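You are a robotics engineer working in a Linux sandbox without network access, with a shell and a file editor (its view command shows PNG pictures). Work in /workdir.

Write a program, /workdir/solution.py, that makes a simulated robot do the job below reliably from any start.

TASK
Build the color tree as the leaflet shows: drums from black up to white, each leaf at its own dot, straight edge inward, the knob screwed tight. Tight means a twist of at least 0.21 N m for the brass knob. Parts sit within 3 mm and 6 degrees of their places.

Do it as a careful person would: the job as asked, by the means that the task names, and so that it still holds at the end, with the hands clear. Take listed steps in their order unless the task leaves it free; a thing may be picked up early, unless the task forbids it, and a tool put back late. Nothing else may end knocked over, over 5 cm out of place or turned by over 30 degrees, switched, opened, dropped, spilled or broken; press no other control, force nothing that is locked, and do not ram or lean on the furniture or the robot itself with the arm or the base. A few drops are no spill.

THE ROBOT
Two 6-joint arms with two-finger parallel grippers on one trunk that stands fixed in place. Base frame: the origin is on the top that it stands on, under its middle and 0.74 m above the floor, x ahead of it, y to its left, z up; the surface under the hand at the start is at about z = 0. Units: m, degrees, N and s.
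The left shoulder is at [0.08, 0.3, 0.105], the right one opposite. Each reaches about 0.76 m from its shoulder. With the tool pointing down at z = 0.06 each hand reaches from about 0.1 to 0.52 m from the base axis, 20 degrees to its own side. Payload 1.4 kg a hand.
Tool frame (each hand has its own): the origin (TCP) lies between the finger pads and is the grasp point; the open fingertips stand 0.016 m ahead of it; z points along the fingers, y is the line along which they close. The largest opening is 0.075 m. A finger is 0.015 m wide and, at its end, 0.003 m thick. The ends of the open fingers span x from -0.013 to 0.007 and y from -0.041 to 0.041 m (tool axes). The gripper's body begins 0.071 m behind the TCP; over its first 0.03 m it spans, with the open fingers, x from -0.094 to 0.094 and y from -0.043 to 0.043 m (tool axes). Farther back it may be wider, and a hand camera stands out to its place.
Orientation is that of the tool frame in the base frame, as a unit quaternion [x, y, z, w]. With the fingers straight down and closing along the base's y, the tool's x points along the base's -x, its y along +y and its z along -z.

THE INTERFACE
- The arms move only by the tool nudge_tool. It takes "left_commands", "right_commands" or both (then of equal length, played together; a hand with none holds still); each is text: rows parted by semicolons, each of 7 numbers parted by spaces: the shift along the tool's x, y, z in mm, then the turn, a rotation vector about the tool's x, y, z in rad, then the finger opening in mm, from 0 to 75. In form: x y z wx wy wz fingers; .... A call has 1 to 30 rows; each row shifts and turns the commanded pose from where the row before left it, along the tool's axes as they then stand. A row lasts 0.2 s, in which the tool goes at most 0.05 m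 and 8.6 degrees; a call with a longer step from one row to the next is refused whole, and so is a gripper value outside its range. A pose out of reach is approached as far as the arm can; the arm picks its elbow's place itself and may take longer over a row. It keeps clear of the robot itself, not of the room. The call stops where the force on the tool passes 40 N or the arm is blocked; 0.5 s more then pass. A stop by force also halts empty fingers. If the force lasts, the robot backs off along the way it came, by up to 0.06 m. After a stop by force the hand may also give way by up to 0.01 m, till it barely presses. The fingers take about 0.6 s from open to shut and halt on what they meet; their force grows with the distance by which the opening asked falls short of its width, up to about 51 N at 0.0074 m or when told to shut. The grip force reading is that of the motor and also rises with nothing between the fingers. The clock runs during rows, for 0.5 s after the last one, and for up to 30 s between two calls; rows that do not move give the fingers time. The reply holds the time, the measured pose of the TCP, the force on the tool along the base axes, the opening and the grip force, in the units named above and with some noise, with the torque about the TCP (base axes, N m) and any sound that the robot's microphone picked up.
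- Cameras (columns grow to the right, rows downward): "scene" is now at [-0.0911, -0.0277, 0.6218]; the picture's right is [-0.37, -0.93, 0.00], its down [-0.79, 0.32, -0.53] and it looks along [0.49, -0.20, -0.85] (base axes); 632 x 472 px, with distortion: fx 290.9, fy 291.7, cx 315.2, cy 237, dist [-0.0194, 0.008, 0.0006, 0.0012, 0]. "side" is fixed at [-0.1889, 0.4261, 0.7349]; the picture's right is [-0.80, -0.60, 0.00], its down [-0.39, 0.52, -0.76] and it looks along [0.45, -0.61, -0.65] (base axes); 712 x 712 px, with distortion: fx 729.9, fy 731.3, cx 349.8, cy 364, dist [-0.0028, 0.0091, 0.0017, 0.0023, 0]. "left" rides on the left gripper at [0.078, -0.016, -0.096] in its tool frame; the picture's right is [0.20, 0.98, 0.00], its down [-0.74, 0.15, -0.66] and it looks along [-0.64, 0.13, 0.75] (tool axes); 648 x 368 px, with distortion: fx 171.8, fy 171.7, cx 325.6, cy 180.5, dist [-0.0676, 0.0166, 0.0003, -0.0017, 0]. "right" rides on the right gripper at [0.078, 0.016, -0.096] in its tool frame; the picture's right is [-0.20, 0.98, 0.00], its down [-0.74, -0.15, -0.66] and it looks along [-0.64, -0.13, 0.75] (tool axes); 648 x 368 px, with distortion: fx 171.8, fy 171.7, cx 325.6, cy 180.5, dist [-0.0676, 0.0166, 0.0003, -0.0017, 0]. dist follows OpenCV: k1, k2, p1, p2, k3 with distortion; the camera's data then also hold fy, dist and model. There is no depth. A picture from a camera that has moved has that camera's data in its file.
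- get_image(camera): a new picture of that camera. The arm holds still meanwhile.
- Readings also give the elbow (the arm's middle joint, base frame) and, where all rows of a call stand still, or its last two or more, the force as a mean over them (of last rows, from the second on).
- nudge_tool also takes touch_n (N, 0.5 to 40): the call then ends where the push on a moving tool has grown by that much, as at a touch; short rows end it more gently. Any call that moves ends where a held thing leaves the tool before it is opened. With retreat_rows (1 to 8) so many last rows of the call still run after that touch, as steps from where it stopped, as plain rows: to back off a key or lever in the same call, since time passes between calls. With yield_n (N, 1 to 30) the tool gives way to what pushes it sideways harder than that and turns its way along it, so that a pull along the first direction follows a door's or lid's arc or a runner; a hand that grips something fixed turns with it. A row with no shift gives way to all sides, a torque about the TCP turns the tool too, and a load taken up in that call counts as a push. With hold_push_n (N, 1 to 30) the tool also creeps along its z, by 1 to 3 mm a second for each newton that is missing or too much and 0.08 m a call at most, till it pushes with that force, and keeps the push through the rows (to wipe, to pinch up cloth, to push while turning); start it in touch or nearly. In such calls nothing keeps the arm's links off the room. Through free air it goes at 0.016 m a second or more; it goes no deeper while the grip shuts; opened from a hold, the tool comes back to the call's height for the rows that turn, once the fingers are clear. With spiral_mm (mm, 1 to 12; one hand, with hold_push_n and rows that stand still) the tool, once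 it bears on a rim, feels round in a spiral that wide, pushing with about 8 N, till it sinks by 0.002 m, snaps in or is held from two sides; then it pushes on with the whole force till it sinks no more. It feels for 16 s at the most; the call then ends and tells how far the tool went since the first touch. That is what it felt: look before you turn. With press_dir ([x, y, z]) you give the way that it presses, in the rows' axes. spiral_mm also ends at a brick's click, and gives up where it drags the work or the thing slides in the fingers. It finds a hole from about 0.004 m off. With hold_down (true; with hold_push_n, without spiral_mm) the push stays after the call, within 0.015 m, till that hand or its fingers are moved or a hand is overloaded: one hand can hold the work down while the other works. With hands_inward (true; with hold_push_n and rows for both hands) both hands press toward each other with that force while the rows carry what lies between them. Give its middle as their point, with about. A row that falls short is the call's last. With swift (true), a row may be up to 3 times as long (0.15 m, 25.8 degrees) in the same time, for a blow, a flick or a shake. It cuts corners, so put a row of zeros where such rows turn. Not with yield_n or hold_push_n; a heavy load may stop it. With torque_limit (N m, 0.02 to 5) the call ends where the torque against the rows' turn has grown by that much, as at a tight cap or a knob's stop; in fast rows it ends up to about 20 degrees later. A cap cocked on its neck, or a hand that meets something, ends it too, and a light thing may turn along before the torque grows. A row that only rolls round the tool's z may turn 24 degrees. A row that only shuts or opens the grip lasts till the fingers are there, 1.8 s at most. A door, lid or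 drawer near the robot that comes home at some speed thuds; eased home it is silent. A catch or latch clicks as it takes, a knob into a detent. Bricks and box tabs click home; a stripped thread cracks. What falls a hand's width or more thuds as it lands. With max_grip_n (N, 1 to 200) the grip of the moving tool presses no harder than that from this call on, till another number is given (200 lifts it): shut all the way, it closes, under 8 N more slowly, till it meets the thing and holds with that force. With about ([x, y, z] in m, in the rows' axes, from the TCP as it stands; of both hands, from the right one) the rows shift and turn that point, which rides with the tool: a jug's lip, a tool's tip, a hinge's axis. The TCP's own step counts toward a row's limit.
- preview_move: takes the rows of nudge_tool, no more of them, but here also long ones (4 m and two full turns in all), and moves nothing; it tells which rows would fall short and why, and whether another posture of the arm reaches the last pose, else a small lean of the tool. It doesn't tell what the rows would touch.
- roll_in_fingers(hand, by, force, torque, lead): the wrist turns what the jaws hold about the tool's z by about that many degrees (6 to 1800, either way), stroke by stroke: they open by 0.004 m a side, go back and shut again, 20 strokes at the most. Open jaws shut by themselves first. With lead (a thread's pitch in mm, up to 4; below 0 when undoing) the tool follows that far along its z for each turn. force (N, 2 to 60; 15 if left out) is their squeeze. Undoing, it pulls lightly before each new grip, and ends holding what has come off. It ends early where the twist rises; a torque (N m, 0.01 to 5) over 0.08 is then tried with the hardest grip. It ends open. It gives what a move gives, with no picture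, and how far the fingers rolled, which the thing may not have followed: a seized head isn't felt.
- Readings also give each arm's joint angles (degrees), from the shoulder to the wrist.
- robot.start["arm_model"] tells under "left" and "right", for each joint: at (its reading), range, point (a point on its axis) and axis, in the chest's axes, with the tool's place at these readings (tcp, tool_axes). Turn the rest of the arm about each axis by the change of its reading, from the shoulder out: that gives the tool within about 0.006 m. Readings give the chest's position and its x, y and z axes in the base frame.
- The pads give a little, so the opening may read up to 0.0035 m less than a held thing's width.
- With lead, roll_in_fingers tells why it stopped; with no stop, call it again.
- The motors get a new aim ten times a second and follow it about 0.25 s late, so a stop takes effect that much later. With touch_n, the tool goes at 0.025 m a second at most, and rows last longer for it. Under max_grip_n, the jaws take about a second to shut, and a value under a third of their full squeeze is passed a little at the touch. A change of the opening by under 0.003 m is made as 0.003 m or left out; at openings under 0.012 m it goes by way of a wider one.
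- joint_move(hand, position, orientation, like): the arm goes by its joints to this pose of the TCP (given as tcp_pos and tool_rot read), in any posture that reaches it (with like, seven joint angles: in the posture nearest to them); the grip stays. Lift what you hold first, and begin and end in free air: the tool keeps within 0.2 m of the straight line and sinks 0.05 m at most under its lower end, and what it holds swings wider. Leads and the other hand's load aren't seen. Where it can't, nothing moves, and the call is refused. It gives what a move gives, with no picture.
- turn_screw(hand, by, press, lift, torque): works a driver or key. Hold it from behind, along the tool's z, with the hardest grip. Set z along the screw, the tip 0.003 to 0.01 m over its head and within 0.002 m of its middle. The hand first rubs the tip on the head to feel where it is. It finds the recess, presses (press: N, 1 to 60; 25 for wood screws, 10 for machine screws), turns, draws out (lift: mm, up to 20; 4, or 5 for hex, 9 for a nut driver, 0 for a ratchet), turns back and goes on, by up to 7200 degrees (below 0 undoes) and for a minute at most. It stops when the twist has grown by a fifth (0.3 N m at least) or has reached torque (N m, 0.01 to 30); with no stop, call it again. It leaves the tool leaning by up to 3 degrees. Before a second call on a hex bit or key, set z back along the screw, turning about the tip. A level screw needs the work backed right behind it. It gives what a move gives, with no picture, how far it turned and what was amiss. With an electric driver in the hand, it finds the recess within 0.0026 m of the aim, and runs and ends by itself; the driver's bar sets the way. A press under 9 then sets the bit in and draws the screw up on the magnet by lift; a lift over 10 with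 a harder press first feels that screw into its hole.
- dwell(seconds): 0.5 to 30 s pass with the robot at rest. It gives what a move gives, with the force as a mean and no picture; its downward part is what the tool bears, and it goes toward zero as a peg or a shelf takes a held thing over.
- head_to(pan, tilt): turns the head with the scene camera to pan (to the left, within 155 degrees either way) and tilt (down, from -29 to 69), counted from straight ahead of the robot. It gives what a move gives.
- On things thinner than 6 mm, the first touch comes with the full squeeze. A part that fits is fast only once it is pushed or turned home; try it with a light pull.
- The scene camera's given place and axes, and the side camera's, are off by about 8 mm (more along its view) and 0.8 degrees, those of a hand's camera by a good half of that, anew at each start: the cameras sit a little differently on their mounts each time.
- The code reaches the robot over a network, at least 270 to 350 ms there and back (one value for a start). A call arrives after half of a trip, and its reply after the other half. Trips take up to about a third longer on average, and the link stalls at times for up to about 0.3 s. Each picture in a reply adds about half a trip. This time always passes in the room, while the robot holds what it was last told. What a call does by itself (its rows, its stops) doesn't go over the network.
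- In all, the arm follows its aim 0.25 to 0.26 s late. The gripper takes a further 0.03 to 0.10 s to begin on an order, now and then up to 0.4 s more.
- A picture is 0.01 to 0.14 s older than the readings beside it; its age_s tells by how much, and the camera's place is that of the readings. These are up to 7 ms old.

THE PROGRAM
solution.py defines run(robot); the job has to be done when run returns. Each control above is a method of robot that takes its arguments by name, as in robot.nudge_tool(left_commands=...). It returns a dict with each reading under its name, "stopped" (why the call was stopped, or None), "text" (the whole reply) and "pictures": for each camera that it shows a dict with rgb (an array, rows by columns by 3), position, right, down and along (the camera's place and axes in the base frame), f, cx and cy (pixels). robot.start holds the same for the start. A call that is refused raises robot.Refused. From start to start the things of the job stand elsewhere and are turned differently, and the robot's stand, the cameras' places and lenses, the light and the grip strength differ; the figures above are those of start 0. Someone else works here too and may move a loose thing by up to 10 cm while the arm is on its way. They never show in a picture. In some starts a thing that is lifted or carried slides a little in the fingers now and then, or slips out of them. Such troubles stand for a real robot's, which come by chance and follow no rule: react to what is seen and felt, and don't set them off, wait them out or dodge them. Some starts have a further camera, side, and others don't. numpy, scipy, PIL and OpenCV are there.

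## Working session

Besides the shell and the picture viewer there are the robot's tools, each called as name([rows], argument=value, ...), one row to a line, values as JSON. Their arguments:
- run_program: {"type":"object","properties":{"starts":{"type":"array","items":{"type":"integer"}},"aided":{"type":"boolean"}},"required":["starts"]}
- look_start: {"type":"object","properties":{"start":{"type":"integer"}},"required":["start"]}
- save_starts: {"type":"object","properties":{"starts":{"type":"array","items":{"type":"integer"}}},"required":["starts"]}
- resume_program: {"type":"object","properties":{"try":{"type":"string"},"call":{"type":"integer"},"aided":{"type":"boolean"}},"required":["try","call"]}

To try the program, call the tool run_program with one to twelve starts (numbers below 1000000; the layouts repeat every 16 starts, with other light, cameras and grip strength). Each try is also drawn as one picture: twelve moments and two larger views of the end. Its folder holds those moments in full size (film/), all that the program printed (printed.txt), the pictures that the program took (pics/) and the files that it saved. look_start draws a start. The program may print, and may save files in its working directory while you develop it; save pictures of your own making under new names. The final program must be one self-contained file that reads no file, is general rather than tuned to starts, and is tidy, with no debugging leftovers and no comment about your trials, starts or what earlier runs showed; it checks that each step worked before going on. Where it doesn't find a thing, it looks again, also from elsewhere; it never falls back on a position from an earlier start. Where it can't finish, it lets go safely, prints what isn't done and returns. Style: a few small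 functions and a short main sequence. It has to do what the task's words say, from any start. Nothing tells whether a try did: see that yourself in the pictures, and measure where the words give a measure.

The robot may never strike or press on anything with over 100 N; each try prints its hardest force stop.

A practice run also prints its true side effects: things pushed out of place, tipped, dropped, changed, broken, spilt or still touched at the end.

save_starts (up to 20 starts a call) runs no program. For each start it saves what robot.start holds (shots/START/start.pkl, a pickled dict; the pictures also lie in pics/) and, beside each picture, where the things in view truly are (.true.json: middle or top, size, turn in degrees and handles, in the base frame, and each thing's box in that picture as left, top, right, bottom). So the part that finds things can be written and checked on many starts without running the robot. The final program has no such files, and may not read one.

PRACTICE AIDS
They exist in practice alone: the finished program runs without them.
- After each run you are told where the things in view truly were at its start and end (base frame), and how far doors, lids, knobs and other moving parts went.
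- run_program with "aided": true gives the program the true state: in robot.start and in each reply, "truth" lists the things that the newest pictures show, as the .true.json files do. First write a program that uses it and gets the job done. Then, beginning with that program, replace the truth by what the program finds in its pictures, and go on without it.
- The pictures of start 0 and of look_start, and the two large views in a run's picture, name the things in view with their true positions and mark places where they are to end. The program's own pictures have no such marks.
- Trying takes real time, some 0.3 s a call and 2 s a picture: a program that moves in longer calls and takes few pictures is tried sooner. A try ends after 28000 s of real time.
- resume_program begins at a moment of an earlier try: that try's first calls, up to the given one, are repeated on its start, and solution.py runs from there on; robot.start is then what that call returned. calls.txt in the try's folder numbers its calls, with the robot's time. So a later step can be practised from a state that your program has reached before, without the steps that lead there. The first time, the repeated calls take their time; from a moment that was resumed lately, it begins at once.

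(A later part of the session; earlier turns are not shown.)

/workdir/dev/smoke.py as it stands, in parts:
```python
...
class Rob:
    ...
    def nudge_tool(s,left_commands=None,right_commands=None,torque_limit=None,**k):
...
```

View /workdir/runs/033_start127/film.png

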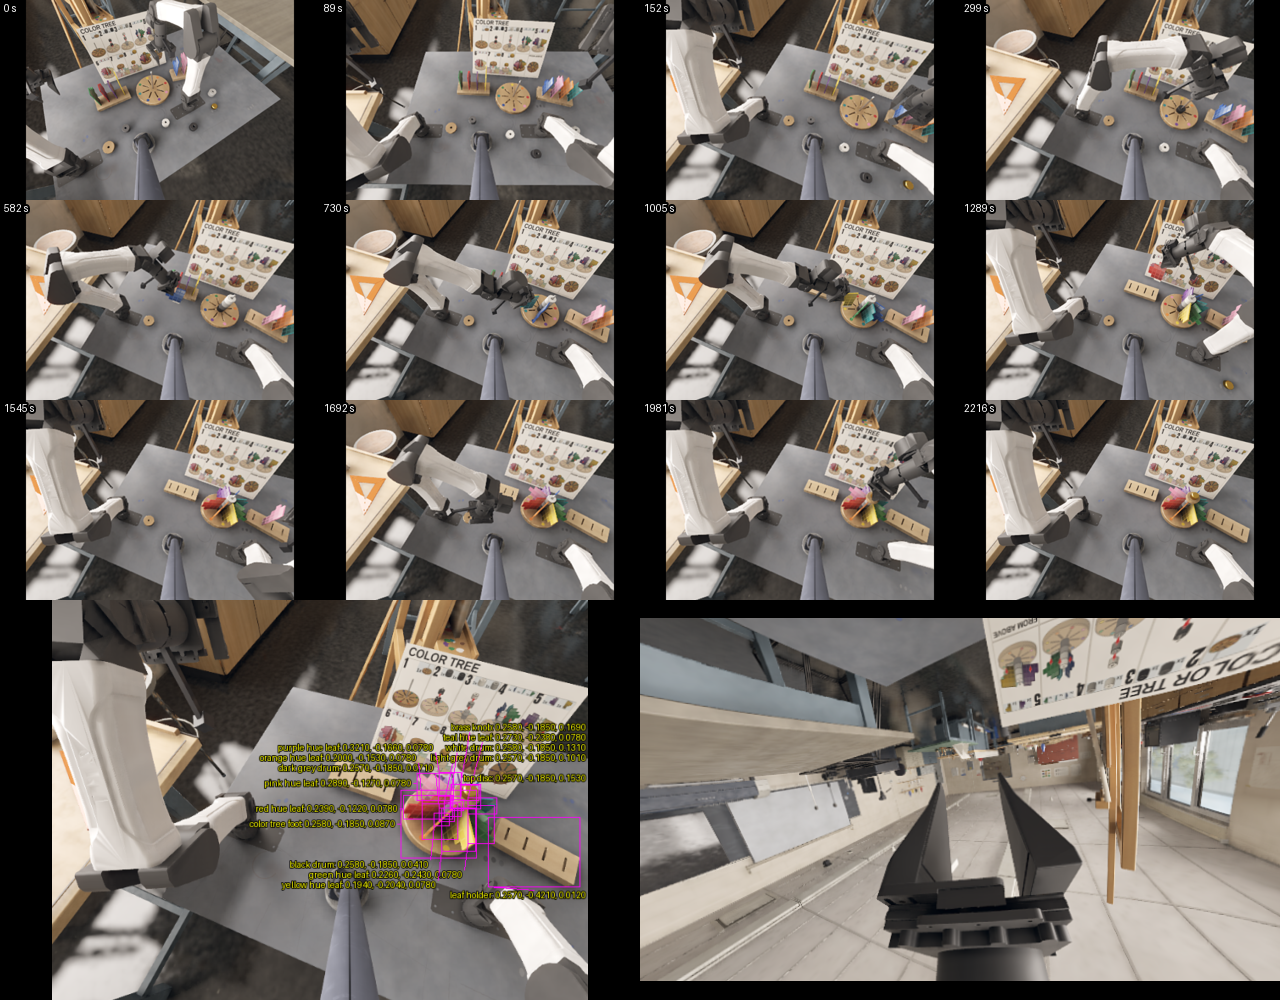

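run_program(starts=[128,129,130,131,132,133,134,135])

```text
start 128: the program ran to its end; ended at 1940 s after 777 calls; force stops 0; side effects: none; picture: runs/034_start128/film.png
truly, at the start (base frame, m): color tree foot middle [0.284, -0.171, 0.087], turned 177.0 degrees; black drum middle [0.264, -0.345, 0.016], turned 128.0 degrees; dark grey drum middle [0.125, 0.059, 0.014], turned 165.0 degrees; light grey drum middle [0.25, -0.424, 0.016], turned 37.0 degrees; white drum middle [0.23, -0.03, 0.015], turned 175.0 degrees; green hue leaf middle [0.425, 0.122, 0.075], turned 24.0 degrees; red hue leaf middle [0.444, 0.08, 0.076], turned 24.0 degrees; purple hue leaf middle [0.463, 0.039, 0.076], turned 24.0 degrees; yellow hue leaf middle [0.482, -0.003, 0.075], turned 24.0 degrees; blue hue leaf middle [0.376, -0.348, 0.076], turned 35.0 degrees; pink hue leaf middle [0.4, -0.381, 0.076], turned 35.0 degrees; orange hue leaf middle [0.43, -0.423, 0.075], turned 35.0 degrees; teal hue leaf middle [0.448, -0.467, 0.075], turned 35.0 degrees; top disc middle [0.238, 0.185, 0.007], turned -54.0 degrees; brass knob middle [0.296, -0.579, 0.009], turned 91.0 degrees; leaf holder middle [0.434, 0.051, 0.012], turned -66.0 degrees
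truly, at the end (base frame, m): color tree foot middle [0.27, -0.183, 0.087], turned -150.0 degrees; black drum middle [0.27, -0.183, 0.041], turned -129.0 degrees; dark grey drum middle [0.27, -0.183, 0.071], turned -110.0 degrees; light grey drum middle [0.27, -0.183, 0.101], turned 138.0 degrees; white drum middle [0.27, -0.182, 0.131], turned 148.0 degrees; green hue leaf middle [0.253, -0.247, 0.078], turned -105.0 degrees; red hue leaf middle [0.238, -0.125, 0.078], turned 120.0 degrees; purple hue leaf middle [0.327, -0.15, 0.078], turned 30.0 degrees; yellow hue leaf middle [0.213, -0.215, 0.078], turned -150.0 degrees; blue hue leaf middle [0.333, -0.2, 0.078], turned -15.0 degrees; pink hue leaf middle [0.287, -0.119, 0.078], turned 75.0 degrees; orange hue leaf middle [0.207, -0.165, 0.078], turned 165.0 degrees; teal hue leaf middle [0.298, -0.231, 0.078], turned -60.0 degrees; top disc middle [0.27, -0.183, 0.153], turned -46.0 degrees; brass knob middle [0.27, -0.183, 0.169], turned -104.0 degrees; leaf holder middle [0.398, -0.416, 0.012], turned -55.0 degrees
Trouble: the left arm cannot get there
Trouble: the left arm cannot get there
The colour tree is built.

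start 129: the program ran to its end; ended at 1812 s after 733 calls; force stops 0; side effects: none; picture: runs/034_start129/film.png
truly, at the start (base frame, m): color tree foot middle [0.361, 0.021, 0.087], turned 168.0 degrees; black drum middle [0.231, -0.156, 0.016], turned 64.0 degrees; dark grey drum middle [0.227, 0.193, 0.014], turned -80.0 degrees; light grey drum middle [0.145, -0.219, 0.016], turned 146.0 degrees; white drum middle [0.188, 0.12, 0.015], turned -34.0 degrees; green hue leaf middle [0.386, 0.323, 0.075], turned 2.0 degrees; red hue leaf middle [0.387, 0.277, 0.076], turned 2.0 degrees; purple hue leaf middle [0.389, 0.231, 0.076], turned 2.0 degrees; yellow hue leaf middle [0.391, 0.185, 0.075], turned 2.0 degrees; blue hue leaf middle [0.472, -0.14, 0.076], turned -1.0 degrees; pink hue leaf middle [0.472, -0.186, 0.075], turned -1.0 degrees; orange hue leaf middle [0.471, -0.232, 0.075], turned -1.0 degrees; teal hue leaf middle [0.46, -0.283, 0.075], turned -1.0 degrees; top disc middle [0.256, 0.312, 0.007], turned 62.0 degrees; brass knob middle [0.313, -0.173, 0.009], turned -155.0 degrees; leaf holder middle [0.367, 0.253, 0.012], turned -88.0 degrees
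truly, at the end (base frame, m): color tree foot middle [0.353, 0.02, 0.087], turned -133.0 degrees; black drum middle [0.353, 0.02, 0.041], turned 152.0 degrees; dark grey drum middle [0.353, 0.02, 0.071], turned -27.0 degrees; light grey drum middle [0.353, 0.02, 0.101], turned -56.0 degrees; white drum middle [0.353, 0.02, 0.131], turned -2.0 degrees; green hue leaf middle [0.355, -0.046, 0.078], turned -88.0 degrees; red hue leaf middle [0.305, 0.065, 0.078], turned 137.0 degrees; purple hue leaf middle [0.398, 0.068, 0.078], turned 47.0 degrees; yellow hue leaf middle [0.308, -0.028, 0.078], turned -133.0 degrees; blue hue leaf middle [0.419, 0.022, 0.078], turned 2.0 degrees; pink hue leaf middle [0.351, 0.086, 0.078], turned 92.0 degrees; orange hue leaf middle [0.287, 0.017, 0.078], turned -178.0 degrees; teal hue leaf middle [0.393, -0.018, 0.078], turned -43.0 degrees; top disc middle [0.353, 0.02, 0.153], turned 106.0 degrees; brass knob middle [0.353, 0.02, 0.169], turned -71.0 degrees; leaf holder middle [0.367, 0.253, 0.012], turned -88.0 degrees
The colour tree is built.

start 130: the program ran to its end; ended at 1804 s after 726 calls; force stops 0; side effects: none; picture: runs/034_start130/film.png
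truly, at the start (base frame, m): color tree foot middle [0.401, -0.156, 0.087], turned 179.0 degrees; black drum middle [0.2, -0.158, 0.016], turned -107.0 degrees; dark grey drum middle [0.168, 0.097, 0.014], turned 144.0 degrees; light grey drum middle [0.24, -0.275, 0.016], turned -3.0 degrees; white drum middle [0.2, -0.039, 0.015], turned -178.0 degrees; green hue leaf middle [0.401, 0.142, 0.075], turned 8.0 degrees; red hue leaf middle [0.408, 0.096, 0.076], turned 8.0 degrees; purple hue leaf middle [0.414, 0.051, 0.076], turned 8.0 degrees; yellow hue leaf middle [0.421, 0.005, 0.075], turned 8.0 degrees; blue hue leaf middle [0.378, -0.362, 0.076], turned -2.0 degrees; pink hue leaf middle [0.376, -0.408, 0.075], turned -2.0 degrees; orange hue leaf middle [0.374, -0.454, 0.075], turned -2.0 degrees; teal hue leaf middle [0.361, -0.499, 0.075], turned -2.0 degrees; top disc middle [0.177, 0.209, 0.007], turned 155.0 degrees; brass knob middle [0.219, -0.423, 0.009], turned -82.0 degrees; leaf holder middle [0.39, 0.071, 0.012], turned -82.0 degrees
truly, at the end (base frame, m): color tree foot middle [0.387, -0.145, 0.087], turned -147.0 degrees; black drum middle [0.387, -0.145, 0.041], turned -42.0 degrees; dark grey drum middle [0.387, -0.145, 0.071], turned 133.0 degrees; light grey drum middle [0.386, -0.146, 0.101], turned 96.0 degrees; white drum middle [0.386, -0.145, 0.131], turned 81.0 degrees; green hue leaf middle [0.373, -0.21, 0.078], turned -102.0 degrees; red hue leaf middle [0.35, -0.09, 0.078], turned 123.0 degrees; purple hue leaf middle [0.442, -0.109, 0.078], turned 33.0 degrees; yellow hue leaf middle [0.332, -0.181, 0.078], turned -147.0 degrees; blue hue leaf middle [0.451, -0.159, 0.078], turned -12.0 degrees; pink hue leaf middle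 [0.4, -0.08, 0.078], turned 78.0 degrees; orange hue leaf middle [0.322, -0.132, 0.078], turned 168.0 degrees; teal hue leaf middle [0.417, -0.192, 0.078], turned -57.0 degrees; top disc middle [0.386, -0.145, 0.153], turned 45.0 degrees; brass knob middle [0.387, -0.145, 0.169], turned 62.0 degrees; leaf holder middle [0.353, -0.43, 0.012], turned -92.0 degrees
Trouble: the first holder is not where it was
Trouble: the white drum is not where it was
The colour tree is built.

start 131: the program ran to its end; ended at 342 s after 134 calls; force stops 0; side effects: ct dark is still touched; picture: runs/034_start131/film.png
truly, at the start (base frame, m): color tree foot middle [0.281, -0.037, 0.087], turned -70.0 degrees; black drum middle [0.018, -0.141, 0.016], turned 93.0 degrees; dark grey drum middle [0.017, 0.156, 0.014], turned 24.0 degrees; light grey drum middle [0.096, -0.165, 0.016], turned -121.0 degrees; white drum middle [0.101, 0.003, 0.015], turned 148.0 degrees; green hue leaf middle [0.336, 0.287, 0.075], turned 6.0 degrees; red hue leaf middle [0.34, 0.241, 0.076], turned 6.0 degrees; purple hue leaf middle [0.345, 0.201, 0.076], turned 6.0 degrees; yellow hue leaf middle [0.35, 0.156, 0.075], turned 6.0 degrees; blue hue leaf middle [0.346, -0.257, 0.076], turned 30.0 degrees; pink hue leaf middle [0.369, -0.297, 0.075], turned 30.0 degrees; orange hue leaf middle [0.391, -0.337, 0.075], turned 30.0 degrees; teal hue leaf middle [0.405, -0.382, 0.075], turned 30.0 degrees; top disc middle [0.215, 0.293, 0.007], turned -141.0 degrees; brass knob middle [0.152, -0.342, 0.009], turned -82.0 degrees; leaf holder middle [0.322, 0.222, 0.012], turned -84.0 degrees
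truly, at the end (base frame, m): color tree foot middle [0.281, -0.037, 0.087], turned -70.0 degrees; black drum middle [0.281, -0.036, 0.042], turned -175.0 degrees; dark grey drum middle [0.144, 0.147, 0.014], turned 71.0 degrees; light grey drum middle [0.096, -0.165, 0.016], turned -121.0 degrees; white drum middle [0.101, 0.003, 0.015], turned 148.0 degrees; green hue leaf middle [0.336, 0.287, 0.075], turned 6.0 degrees; red hue leaf middle [0.34, 0.241, 0.076], turned 6.0 degrees; purple hue leaf middle [0.345, 0.201, 0.076], turned 6.0 degrees; yellow hue leaf middle [0.35, 0.156, 0.075], turned 6.0 degrees; blue hue leaf middle [0.346, -0.257, 0.076], turned 30.0 degrees; pink hue leaf middle [0.369, -0.297, 0.075], turned 30.0 degrees; orange hue leaf middle [0.391, -0.337, 0.075], turned 30.0 degrees; teal hue leaf middle [0.405, -0.382, 0.075], turned 30.0 degrees; top disc middle [0.215, 0.293, 0.007], turned -141.0 degrees; brass knob middle [0.152, -0.342, 0.009], turned -82.0 degrees; leaf holder middle [0.322, 0.222, 0.012], turned -84.0 degrees
Trouble: the left arm touches something
Trouble: the left arm touches something
Trouble: the left arm touches something
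Trouble: the left arm touches something
Trouble: the left arm touches something
Trouble: the left arm touches something
Giving up: the left arm touches something
Trouble: the left arm touches something
Trouble: the left arm touches something
Trouble: the left arm touches something
Trouble: the left arm touches something
Trouble: the left arm touches something
Trouble: the left arm touches something
Not done: the dark grey drum is not in its place; the light grey drum is not in its place; the white drum is not in its place; the disc is not in its place; the knob is not in its place; the yellow leaf is not in its place; the green leaf is not in its place; the teal leaf is not in its place; the blue leaf is not in its place; the purple leaf is not in its place; the pink leaf is not in its place; the red leaf is not in its place; the orange leaf is not in its place; the knob is not tight

start 132: the program ran to its end; ended at 1878 s after 738 calls; force stops 0; side effects: none; picture: runs/034_start132/film.png
truly, at the start (base frame, m): color tree foot middle [0.375, -0.037, 0.087], turned -177.0 degrees; black drum middle [0.198, -0.189, 0.016], turned -34.0 degrees; dark grey drum middle [0.266, 0.145, 0.014], turned -94.0 degrees; light grey drum middle [0.265, -0.23, 0.016], turned 171.0 degrees; white drum middle [0.189, 0.09, 0.015], turned 33.0 degrees; green hue leaf middle [0.48, 0.256, 0.075], turned -12.0 degrees; red hue leaf middle [0.471, 0.211, 0.076], turned -12.0 degrees; purple hue leaf middle [0.461, 0.166, 0.076], turned -12.0 degrees; yellow hue leaf middle [0.452, 0.121, 0.075], turned -12.0 degrees; blue hue leaf middle [0.457, -0.226, 0.076], turned -23.0 degrees; pink hue leaf middle [0.44, -0.269, 0.075], turned -23.0 degrees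; orange hue leaf middle [0.422, -0.311, 0.075], turned -23.0 degrees; teal hue leaf middle [0.394, -0.349, 0.075], turned -23.0 degrees; top disc middle [0.255, 0.34, 0.007], turned -93.0 degrees; brass knob middle [0.203, -0.331, 0.009], turned -13.0 degrees; leaf holder middle [0.445, 0.192, 0.012], turned -102.0 degrees
truly, at the end (base frame, m): color tree foot middle [0.359, -0.051, 0.087], turned -136.0 degrees; black drum middle [0.358, -0.051, 0.041], turned 42.0 degrees; dark grey drum middle [0.359, -0.051, 0.071], turned -89.0 degrees; light grey drum middle [0.358, -0.051, 0.101], turned -127.0 degrees; white drum middle [0.359, -0.052, 0.131], turned 41.0 degrees; green hue leaf middle [0.358, -0.117, 0.078], turned -91.0 degrees; red hue leaf middle [0.313, -0.004, 0.078], turned 134.0 degrees; purple hue leaf middle [0.406, -0.005, 0.078], turned 44.0 degrees; yellow hue leaf middle [0.312, -0.097, 0.078], turned -136.0 degrees; blue hue leaf middle [0.425, -0.052, 0.078], turned -1.0 degrees; pink hue leaf middle [0.359, 0.015, 0.078], turned 89.0 degrees; orange hue leaf middle [0.293, -0.051, 0.078], turned 179.0 degrees; teal hue leaf middle [0.397, -0.091, 0.078], turned -46.0 degrees; top disc middle [0.358, -0.051, 0.153], turned -65.0 degrees; brass knob middle [0.359, -0.051, 0.169], turned 121.0 degrees; leaf holder middle [0.411, -0.281, 0.012], turned -113.0 degrees
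The colour tree is built.

start 133: the program ran to its end; ended at 1888 s after 738 calls; force stops 0; side effects: none; picture: runs/034_start133/film.png
truly, at the start (base frame, m): color tree foot middle [0.412, -0.213, 0.087], turned 6.0 degrees; black drum middle [0.252, -0.422, 0.016], turned 137.0 degrees; dark grey drum middle [0.101, -0.044, 0.014], turned 120.0 degrees; light grey drum middle [0.185, -0.45, 0.016], turned 172.0 degrees; white drum middle [0.227, -0.179, 0.015], turned 14.0 degrees; green hue leaf middle [0.448, 0.109, 0.075], turned -11.0 degrees; red hue leaf middle [0.438, 0.064, 0.076], turned -11.0 degrees; purple hue leaf middle [0.43, 0.018, 0.076], turned -11.0 degrees; yellow hue leaf middle [0.421, -0.027, 0.075], turned -11.0 degrees; blue hue leaf middle [0.399, -0.387, 0.076], turned -7.0 degrees; pink hue leaf middle [0.394, -0.433, 0.075], turned -7.0 degrees; orange hue leaf middle [0.389, -0.479, 0.075], turned -7.0 degrees; teal hue leaf middle [0.373, -0.523, 0.075], turned -7.0 degrees; top disc middle [0.122, -0.181, 0.007], turned -138.0 degrees; brass knob middle [0.116, -0.474, 0.009], turned -137.0 degrees; leaf holder middle [0.413, 0.045, 0.012], turned -101.0 degrees
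truly, at the end (base frame, m): color tree foot middle [0.393, -0.202, 0.087], turned -141.0 degrees; black drum middle [0.393, -0.202, 0.041], turned 106.0 degrees; dark grey drum middle [0.392, -0.202, 0.071], turned -146.0 degrees; light grey drum middle [0.393, -0.202, 0.101], turned 179.0 degrees; white drum middle [0.393, -0.202, 0.131], turned 162.0 degrees; green hue leaf middle [0.385, -0.268, 0.078], turned -96.0 degrees; red hue leaf middle [0.352, -0.151, 0.078], turned 129.0 degrees; purple hue leaf middle [0.444, -0.161, 0.078], turned 39.0 degrees; yellow hue leaf middle [0.341, -0.243, 0.078], turned -141.0 degrees; blue hue leaf middle [0.458, -0.21, 0.078], turned -6.0 degrees; pink hue leaf middle [0.4, -0.137, 0.078], turned 84.0 degrees; orange hue leaf middle [0.327, -0.195, 0.078], turned 174.0 degrees; teal hue leaf middle [0.427, -0.246, 0.078], turned -51.0 degrees; top disc middle [0.392, -0.202, 0.153], turned 162.0 degrees; brass knob middle [0.393, -0.202, 0.169], turned -19.0 degrees; set square middle [0.069, 0.619, 0.187], turned 104.0 degrees
The colour tree is built.

start 134: the program ran to its end; ended at 2005 s after 820 calls; force stops 0; side effects: none; picture: runs/034_start134/film.png
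truly, at the start (base frame, m): color tree foot middle [0.414, -0.006, 0.087], turned 179.0 degrees; black drum middle [0.168, -0.127, 0.016], turned 113.0 degrees; dark grey drum middle [0.254, 0.148, 0.014], turned -54.0 degrees; light grey drum middle [0.194, -0.25, 0.016], turned -49.0 degrees; white drum middle [0.173, 0.108, 0.015], turned -77.0 degrees; green hue leaf middle [0.453, 0.345, 0.075], turned -15.0 degrees; red hue leaf middle [0.441, 0.301, 0.076], turned -15.0 degrees; purple hue leaf middle [0.429, 0.256, 0.076], turned -15.0 degrees; yellow hue leaf middle [0.418, 0.212, 0.075], turned -15.0 degrees; blue hue leaf middle [0.311, -0.211, 0.076], turned 8.0 degrees; pink hue leaf middle [0.318, -0.256, 0.075], turned 8.0 degrees; orange hue leaf middle [0.324, -0.301, 0.075], turned 7.0 degrees; teal hue leaf middle [0.32, -0.348, 0.075], turned 8.0 degrees; top disc middle [0.294, 0.379, 0.007], turned 65.0 degrees; brass knob middle [0.141, -0.324, 0.009], turned 60.0 degrees; leaf holder middle [0.3, -0.282, 0.012], turned -82.0 degrees
truly, at the end (base frame, m): color tree foot middle [0.413, 0.013, 0.087], turned -98.0 degrees; black drum middle [0.412, 0.013, 0.041], turned -128.0 degrees; dark grey drum middle [0.413, 0.013, 0.071], turned 17.0 degrees; light grey drum middle [0.413, 0.013, 0.101], turned 139.0 degrees; white drum middle [0.413, 0.013, 0.131], turned -28.0 degrees; green hue leaf middle [0.452, -0.04, 0.078], turned -53.0 degrees; red hue leaf middle [0.347, 0.022, 0.078], turned 172.0 degrees; purple hue leaf middle [0.423, 0.078, 0.078], turned 82.0 degrees; yellow hue leaf middle [0.403, -0.052, 0.078], turned -98.0 degrees; blue hue leaf middle [0.466, 0.052, 0.078], turned 36.0 degrees; pink hue leaf middle [0.373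, 0.066, 0.078], turned 127.0 degrees; orange hue leaf middle [0.36, -0.026, 0.078], turned -143.0 degrees; teal hue leaf middle [0.468, 0.005, 0.078], turned -8.0 degrees; top disc middle [0.413, 0.013, 0.153], turned 113.0 degrees; brass knob middle [0.413, 0.013, 0.169], turned -54.0 degrees; leaf holder middle [0.3, -0.282, 0.012], turned -82.0 degrees
Trouble: the light grey drum is not where it was
The colour tree is built.

start 135: the program ran to its end; ended at 1864 s after 741 calls; force stops 0; side effects: none; picture: runs/034_start135/film.png
truly, at the start (base frame, m): color tree foot middle [0.294, -0.16, 0.087], turned -176.0 degrees; black drum middle [0.294, -0.411, 0.016], turned 91.0 degrees; dark grey drum middle [0.255, 0.068, 0.014], turned 175.0 degrees; light grey drum middle [0.282, -0.307, 0.016], turned -97.0 degrees; white drum middle [0.184, -0.009, 0.015], turned 32.0 degrees; green hue leaf middle [0.415, 0.155, 0.075], turned 16.0 degrees; red hue leaf middle [0.427, 0.111, 0.076], turned 16.0 degrees; purple hue leaf middle [0.44, 0.067, 0.076], turned 16.0 degrees; yellow hue leaf middle [0.453, 0.023, 0.075], turned 16.0 degrees; blue hue leaf middle [0.423, -0.348, 0.076], turned 14.0 degrees; pink hue leaf middle [0.434, -0.392, 0.075], turned 14.0 degrees; orange hue leaf middle [0.445, -0.437, 0.075], turned 14.0 degrees; teal hue leaf middle [0.446, -0.484, 0.075], turned 14.0 degrees; top disc middle [0.223, 0.202, 0.007], turned -86.0 degrees; brass knob middle [0.14, -0.479, 0.009], turned -39.0 degrees; leaf holder middle [0.413, 0.083, 0.012], turned -74.0 degrees
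truly, at the end (base frame, m): color tree foot middle [0.284, -0.169, 0.087], turned -160.0 degrees; black drum middle [0.283, -0.169, 0.041], turned 173.0 degrees; dark grey drum middle [0.284, -0.169, 0.071], turned 157.0 degrees; light grey drum middle [0.283, -0.169, 0.101], turned -131.0 degrees; white drum middle [0.283, -0.169, 0.131], turned 9.0 degrees; green hue leaf middle [0.256, -0.229, 0.078], turned -115.0 degrees; red hue leaf middle [0.262, -0.107, 0.078], turned 110.0 degrees; purple hue leaf middle [0.346, -0.147, 0.078], turned 20.0 degrees; yellow hue leaf middle [0.222, -0.191, 0.078], turned -160.0 degrees; blue hue leaf middle [0.343, -0.197, 0.078], turned -25.0 degrees; pink hue leaf middle [0.311, -0.109, 0.078], turned 65.0 degrees; orange hue leaf middle [0.224, -0.141, 0.078], turned 155.0 degrees; teal hue leaf middle [0.303, -0.221, 0.078], turned -70.0 degrees; top disc middle [0.283, -0.169, 0.153], turned -89.0 degrees; brass knob middle [0.284, -0.169, 0.169], turned 147.0 degrees; set square middle [0.069, 0.669, 0.187], turned 104.0 degrees
The colour tree is built.
```

```bash
cd /workdir
cp solution.py solution_033.py; sed -n '88,134p' runs/034_start131/calls.txt | cut -c1-260; ls runs/034_start131/pics | tail -12; ls runs/034_start131/film
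```

```text
88 241.3 s get_image
89 242.2 s preview_move
90 248.7 s nudge_tool
91 249.0 s get_image
92 252.6 s nudge_tool
93 252.9 s get_image
94 256.3 s nudge_tool
95 256.6 s get_image
96 258.7 s nudge_tool
97 259.1 s get_image
98 261.0 s nudge_tool
99 261.5 s preview_move
100 265.7 s nudge_tool
101 269.0 s nudge_tool
102 269.4 s preview_move
103 272.4 s nudge_tool
104 275.7 s nudge_tool
105 276.1 s preview_move
106 279.1 s nudge_tool
107 282.5 s nudge_tool
108 282.9 s preview_move
109 285.9 s nudge_tool
110 289.0 s nudge_tool
111 289.4 s preview_move
112 292.4 s nudge_tool
113 295.4 s nudge_tool
114 295.8 s preview_move
115 298.9 s nudge_tool
116 302.1 s nudge_tool
117 302.5 s preview_move
118 305.6 s nudge_tool
119 308.8 s nudge_tool
120 309.2 s preview_move
121 312.2 s nudge_tool
122 315.4 s nudge_tool
123 315.8 s preview_move
124 318.9 s nudge_tool
125 322.1 s nudge_tool
126 322.5 s preview_move
127 325.5 s nudge_tool
128 328.8 s nudge_tool
129 329.1 s preview_move
130 332.2 s nudge_tool
131 335.4 s nudge_tool
132 335.8 s preview_move
133 338.8 s nudge_tool
134 342.1 s nudge_tool
113_left.json
113_left.png
114_scene.json
114_scene.png
117_left.json
117_left.png
119_left.json
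119_left.png
122_left.json
122_left.png
124_left.json
124_left.png
00_0s.png
01_33s.png
02_55s.png
03_78s.png
04_97s.png
05_113s.png
06_130s.png
07_154s.png
08_202s.png
09_241s.png
10_289s.png
11_342s.png
```

View /workdir/runs/034_start131/film.png

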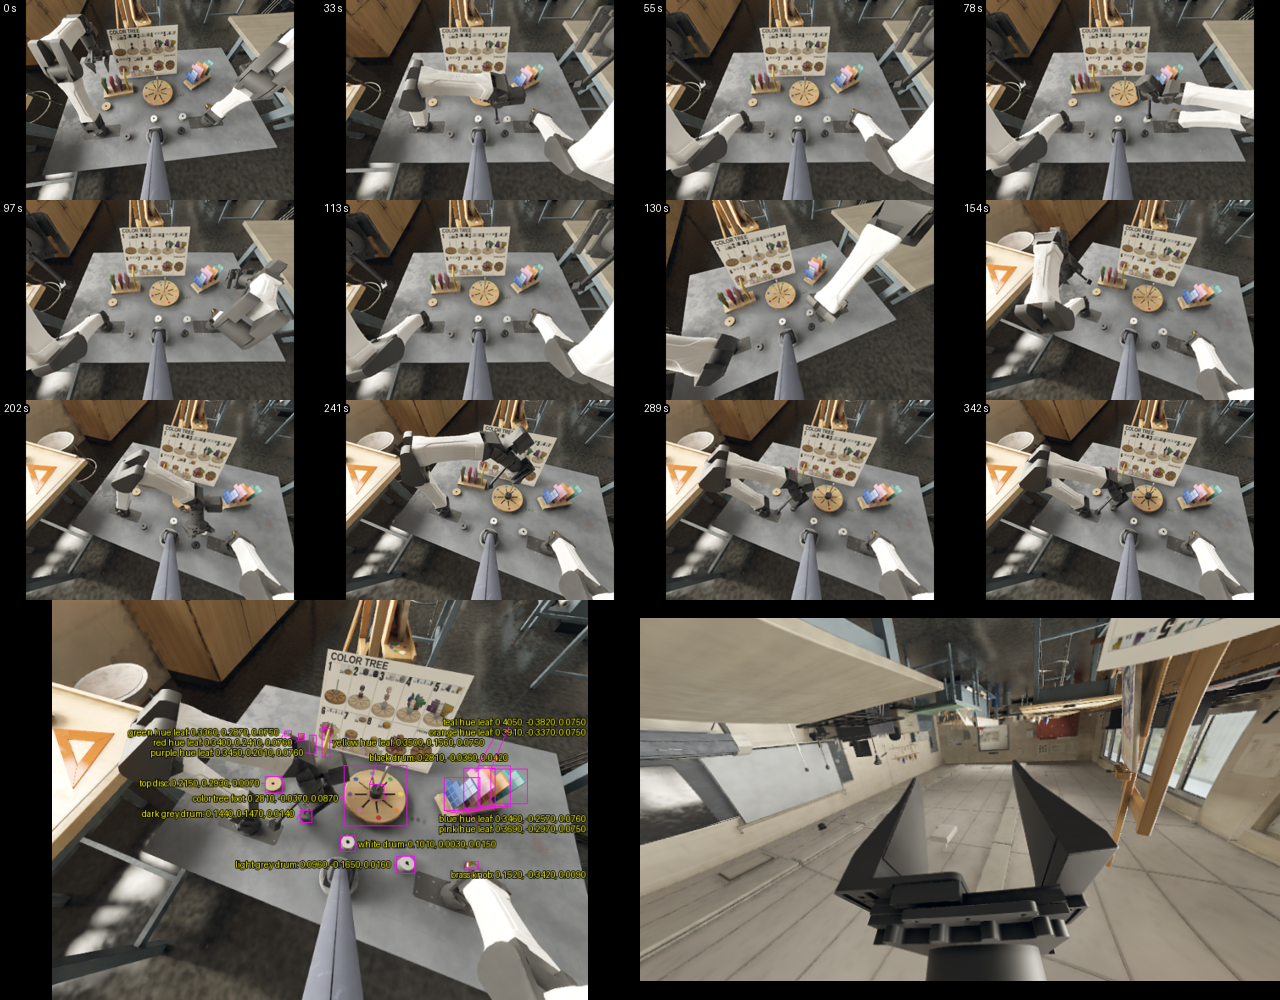

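```bash
cd /workdir && cat > solution.py <<'E'
def run(robot):
    s=robot.start
    print({k:v for k,v in s.items() if k.startswith('left_') or k=='stopped'})
    for dz in (-1,-1,-1,-1,-1,-1):
        r=robot.nudge_tool(left_commands=f"0 0 {dz} 0 0 0 0;0 0 0 0 0 0 0;0 0 0 0 0 0 0;0 0 0 0 0 0 0")
        print(r['left_tcp_pos'],r['left_contact_force'],r['left_moment'])
E
```

```text
(no output)
```

resume_program(try="034_start131", call=101)

```text
start 131: the program ran to its end; ended at 279 s after 6 calls; force stops 0; side effects: ct dark is still touched; picture: runs/035_start131/film.png
truly, at the start (base frame, m): color tree foot middle [0.281, -0.037, 0.087], turned -70.0 degrees; black drum middle [0.018, -0.141, 0.016], turned 93.0 degrees; dark grey drum middle [0.017, 0.156, 0.014], turned 24.0 degrees; light grey drum middle [0.096, -0.165, 0.016], turned -121.0 degrees; white drum middle [0.101, 0.003, 0.015], turned 148.0 degrees; green hue leaf middle [0.336, 0.287, 0.075], turned 6.0 degrees; red hue leaf middle [0.34, 0.241, 0.076], turned 6.0 degrees; purple hue leaf middle [0.345, 0.201, 0.076], turned 6.0 degrees; yellow hue leaf middle [0.35, 0.156, 0.075], turned 6.0 degrees; blue hue leaf middle [0.346, -0.257, 0.076], turned 30.0 degrees; pink hue leaf middle [0.369, -0.297, 0.075], turned 30.0 degrees; orange hue leaf middle [0.391, -0.337, 0.075], turned 30.0 degrees; teal hue leaf middle [0.405, -0.382, 0.075], turned 30.0 degrees; top disc middle [0.215, 0.293, 0.007], turned -141.0 degrees; brass knob middle [0.152, -0.342, 0.009], turned -82.0 degrees; leaf holder middle [0.322, 0.222, 0.012], turned -84.0 degrees
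truly, at the end (base frame, m): color tree foot middle [0.281, -0.037, 0.087], turned -70.0 degrees; black drum middle [0.281, -0.036, 0.042], turned -175.0 degrees; dark grey drum middle [0.145, 0.146, 0.014], turned 71.0 degrees; light grey drum middle [0.096, -0.165, 0.016], turned -121.0 degrees; white drum middle [0.101, 0.003, 0.015], turned 148.0 degrees; green hue leaf middle [0.336, 0.287, 0.075], turned 6.0 degrees; red hue leaf middle [0.34, 0.241, 0.076], turned 6.0 degrees; purple hue leaf middle [0.345, 0.201, 0.076], turned 6.0 degrees; yellow hue leaf middle [0.35, 0.156, 0.075], turned 6.0 degrees; blue hue leaf middle [0.346, -0.257, 0.076], turned 30.0 degrees; pink hue leaf middle [0.369, -0.297, 0.075], turned 30.0 degrees; orange hue leaf middle [0.391, -0.337, 0.075], turned 30.0 degrees; teal hue leaf middle [0.405, -0.382, 0.075], turned 30.0 degrees; top disc middle [0.215, 0.293, 0.007], turned -141.0 degrees; brass knob middle [0.152, -0.342, 0.009], turned -82.0 degrees; leaf holder middle [0.322, 0.222, 0.012], turned -84.0 degrees
{'stopped': None, 'left_tcp_pos': [0.1382, 0.1318, 0.038], 'left_tool_rot': [0.305, 0.945, -0.054, 0.103], 'left_contact_force': [0.4, 1.6, 12.2], 'left_moment': [-0.08, 0.02, -0.01], 'left_gripper_width': 0.0357, 'left_grip_force': 50.8, 'left_joint angles': [62.5, -20.4, 0.0, 140.4, 47.1, 93.9, 26.3], 'left_elbow': [0.027, 0.3641, 0.3523]}
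[0.1379, 0.1316, 0.0381] [0.0, 1.2, 11.6] [-0.09, 0.02, 0.0]
[0.1381, 0.1316, 0.0381] [-0.7, 0.9, 10.0] [-0.06, 0.05, 0.03]
[0.1382, 0.1317, 0.0382] [-0.5, -0.1, 9.5] [-0.02, 0.03, -0.05]
[0.1385, 0.1318, 0.0382] [0.0, 1.6, 8.2] [-0.02, 0.07, -0.06]
[0.1382, 0.1316, 0.0383] [0.2, -0.1, 8.1] [-0.04, 0.03, 0.0]
[0.1379, 0.1314, 0.0384] [-0.5, 0.8, 4.5] [0.02, 0.05, -0.01]
```

```bash
cd /workdir && cp solution_033.py solution.py
```

```text
(no output)
```

```bash
cd /workdir && cat dev/dbg.py | head -120; cat dev/full.py; cat dev/sel.sh
```

```text
import pickle, time, traceback, os
np.set_printoptions(precision=1,suppress=True,linewidth=200)
DBG={'ims':[],'log':[],'truth':{},'n':0,'t':0,'calls':0,'views':[]}
NAMES={'foot':'color tree foot','disc':'top disc','knob':'brass knob'}|{d:d+' drum' for d in DRUMS}|{h:h+' hue leaf' for h in HUES}
def true_pose(name,t):
    k=KIT[name]
    if name in HUES: return flat(t[0],t[1],t[3],t[2])@pose((-k.widths.max()/2,0,-LEAF_HEIGHT/2))
    return flat(t[0],t[1],t[3],t[2]-(ROD_TOP/2 if name=='foot' else k.height/2))
def layout_of(start):
    f=[t for t in start['truth'] if t['name']=='color tree foot'][0]
    return min(LAYOUTS,key=lambda l:length(np.array(l['color tree foot'][:2])-f['centre'][:2]))
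def seed(world,lay,noise=.006):
    rng=np.random.default_rng(1)
    for n in NAMES:
        if n in HUES: continue
        T=true_pose(n,lay[NAMES[n]]);T[2,3]=0;T[:2,3]+=rng.normal(size=2)*noise
        world.add(n,T,spread([9,9,.2],[.1,.1,2 if n=='foot' else 0]))
    for side,hs in ((0,['green','red','purple','yellow']),(1,['blue','pink','orange','teal'])):
        T=true_pose(hs[1],lay[NAMES[hs[1]]])@inv(Holder.seats[1]);T[2,3]=0;T[:2,3]+=rng.normal(size=2)*noise
        world.add(HOLDERS[side],T,spread([9,9,.2],[.1,.1,2]))
        for h,s in zip(hs,Holder.seats): world.add(h,s,spread([1,.4,.5],[3,1,.5]),HOLDERS[side])
def note(*a):
    s=' '.join(f'{x:.3f}' if isinstance(x,float) else str(x) for x in a)
    DBG['log'].append(f"[{DBG['t']:.0f}s c{DBG['calls']}] "+s)
def say(*a):
    note(*a);print(DBG['log'][-1])
def debug_look(world,view,reply):
    DBG['calls']+=1;DBG['n']+=1;view.n=DBG['n']
    view.truth={t['name']:[*t['centre'],t['yaw'],t['tilt']] for t in reply.get('truth') or []}
    DBG['truth'].update(view.truth)
    pic=dict(reply['pictures'][view.camera]);pic['rgb']=None
    DBG['views'].append(dict(n=view.n,camera=view.camera,picture=pic,truth=view.truth,values=dict(world.belief.values),parent=dict(world.parent),
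        where={k:world.where(k) for k in [*world.parent,*SIDE] if world.known(k)},angles={s:a.angles for s,a in world.arms.items()},width={s:a.width for s,a in world.arms.items()},cov=world.belief.cov.astype(np.float32),rows=dict(world.belief.rows)))
def mm(T): v=vector(T);return np.r_[v[:3]*1000,np.degrees(v[3:])]
def debug_fit(world,view,name,fit,expected):
    n=getattr(view,'n',0);txt=f'{n} {view.camera[0]} {name} {fit.match:.2f}/{fit.count}'
    if not fit.count: return note('  fit',txt)
    t=getattr(view,'truth',{}).get(NAMES.get(name));extra=''
    if t and fit.count:
        T=true_pose(name,t);e=mm(inv(T)@view.pose@fit.seen);extra=f' vs truth {(place(view.pose@fit.seen)-place(T))*1000} {e[3:] if name in HUES or name=="foot" else ""} tilt {t[4]}'
    note('  fit',f'#{len(DBG["ims"])}',txt,'' if fit.good else 'BAD','inn',mm(inv(expected)@fit.seen),extra)
    uv=getattr(fit,'uv',view.pixels(place(expected)[None]));ag=getattr(fit,'agree',[0])
    ins=uv[(uv>0).all(1)&(uv<view.rgb.shape[1::-1]).all(1)]
    if not len(ins): ins=np.array([view.centre])
    lo,hi=ins.min(0),ins.max(0);half=max(((hi-lo)/2).max()+10,30);sc=150/half;c=(lo+hi)/2
    M=np.array([[sc,0,150-sc*c[0]],[0,sc,150-sc*c[1]]])
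    v=cv2.warpAffine(view.rgb[...,::-1].clip(0,255).astype(np.uint8),M,(300,300),flags=cv2.INTER_CUBIC)
    m=cv2.warpAffine(view.free,M,(300,300))<.5;v[m]=v[m]*.8+[40,0,0]
    for u,w in zip(uv,ag): cv2.circle(v,tuple((M@[*u,1]).round().astype(int).clip(-9999,9999)),1,(0,255,0) if w>.35 else (0,0,255),-1)
    cv2.putText(v,txt,(3,13),0,.45,(0,255,255) if fit.good else (0,0,255),1)
    DBG['ims'].append(cv2.imencode('.jpg',v,[1,92])[1])
def debug_reply(arm,reply):
    DBG['t']=reply['time_s'];DBG['calls']+=1
    heard=[l for l in reply['text'].split('\n') if 'heard' in l]
    s=arm.side
    note('    ',s,'at',(place(arm.read)*1000).round(),'err',(place(arm.read)-place(arm.aim))*1000,f'{np.degrees(length(vector(inv(arm.aim)@arm.read)[3:])):.1f}','F',np.array(reply[s+'_contact_force']),'M',reply[s+'_moment'],'w',reply[s+'_gripper_width'],reply[s+'_grip_force'])
    DBG.setdefault('replies',[]).append(dict(n=DBG['calls'],side=s,aim=arm.aim,read=arm.read,F=reply[s+'_contact_force'],M=reply[s+'_moment'],text=reply['text'][:1500]))
    odd=[l for l in reply['text'].split('\n') if l and not l.startswith(('left','right','time_s','chest','head pan','stopped','heard','stops so'))]
    if odd: say('  ?',str(odd)[60:160],(place(arm.read)*1000).round())
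    if reply['stopped'] and 'torque grew' in reply['stopped'] and not heard: return note('  !',reply['stopped'][:30])
    if heard or reply['stopped']: say('  !',s,heard,str(reply['stopped'])[:70])
def debug_dump():
    open('log.txt','w').write('\n'.join(DBG['log'])+'\n')
    ims=DBG['ims']
    for k in range(0,len(ims),20):
        p=[cv2.imdecode(i,1) for i in ims[k:k+20]];p=p+[p[0]*0]*(-len(p)%5)
        cv2.imwrite(f'fits{k//20:02d}.jpg',np.vstack([np.hstack(p[i:i+5]) for i in range(0,len(p),5)]),[1,90])
    pickle.dump(DBG.get('replies'),open('replies.pkl','wb'))
    pickle.dump(DBG['views'],open('views.pkl','wb'))
def guarded(f):
    def run(robot):
        try: f(robot)
        except Exception: say(traceback.format_exc()[-450:])
        note('cpu',time.process_time());debug_dump()
    return run
def debug_chances(world,view,name,poses,scores):
    if not len(scores): DBG['chance']=(-9,-9,np.zeros(3));return note('  find',name,'nothing')
    poses=np.array(poses);b=scores.argmax();far=length(place(poses)-place(poses[b]))>(.035 if isinstance(KIT[name],Round) else .1)
    DBG['chance']=(scores[b],scores[far].max(initial=-9),place(poses[b]));DBG.setdefault('chances',[]).append((name,*DBG['chance']))
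    note('  find',name,f'{scores[b]:.2f} next {scores[far].max(initial=-9):.2f}',place(poses[b])*1000,yaw(poses[b]).round())
def debug_leaf(view,hue):
    t,f=view.truth.get(NAMES[hue]),view.truth.get(NAMES['foot'])
    if not t or not f: return ''
    F=true_pose('foot',f);F[2,3]=0
    return f"true {mm(inv(F@seat(hue))@true_pose(hue,t))[[0,1,2,5]]} tilt {t[4]}"
def debug_survey(world):
    lay=min(LAYOUTS,key=lambda l:length(np.array(l['color tree foot'][:2])-place(world.where('foot'))[:2]))
    return np.array([length(place(world.where(n))[:2]-place(true_pose(n,lay[NAMES[n]]))[:2])*1000 for n in NAMES]).round()
def debug_end(world):
    view=world.look('scene')
    say('believed',*[f'{h[:2]}{misfit(world,h)*1000:.1f}' for h in HUES if world.parent.get(h)=='foot'],'retakes',sum(world.retakes.values()))
    T=DBG['truth']
    if T:
        F=true_pose('foot',T[NAMES['foot']]);F[2,3]=0
        say('true',*[f'{h[:2]}{1000*length(apply(inv(F@seat(h)),np.array(T[NAMES[h]][:3]))-KIT[h].corners.max(0)/2):.1f}' for h in HUES],[T[NAMES[n]][2] for n in STACK])
PROBE=False
def debug_probe(arm,grip,heading):
    if not PROBE: return
    w=arm.world
    def tr():
        t=w.look('scene').truth;return t.get('brass knob'),t.get('color tree foot')
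    note('probe',*tr())
    for k in range(3):
        arm.grip(0);ms=[]
        for a in range(3,25,3):
            arm.play(arm.straining(grip(np.array([heading-a]*2)),-1.5*Z,PINCH));ms.append(float(arm.moment[2]))
            if ms[-1]>.45+.1*k: break
        arm.go(grip(heading-a+2),settle=False);arm.grip(KNOB_OPENING);arm.go(grip(heading))
        say('probe',ms,*tr())
run=guarded(run)
sel () 
{ 
    awk -v a=$2 -v b=$3 '{ if (match($0,/ c[0-9]+\]/)) { n=substr($0,RSTART+2,RLENGTH-3)+0; if(n>=a&&n<=b) print } }' runs/${RUN:-026}_start$1/log.txt | grep -v barred | cut -c1-${4:-190}
}
```

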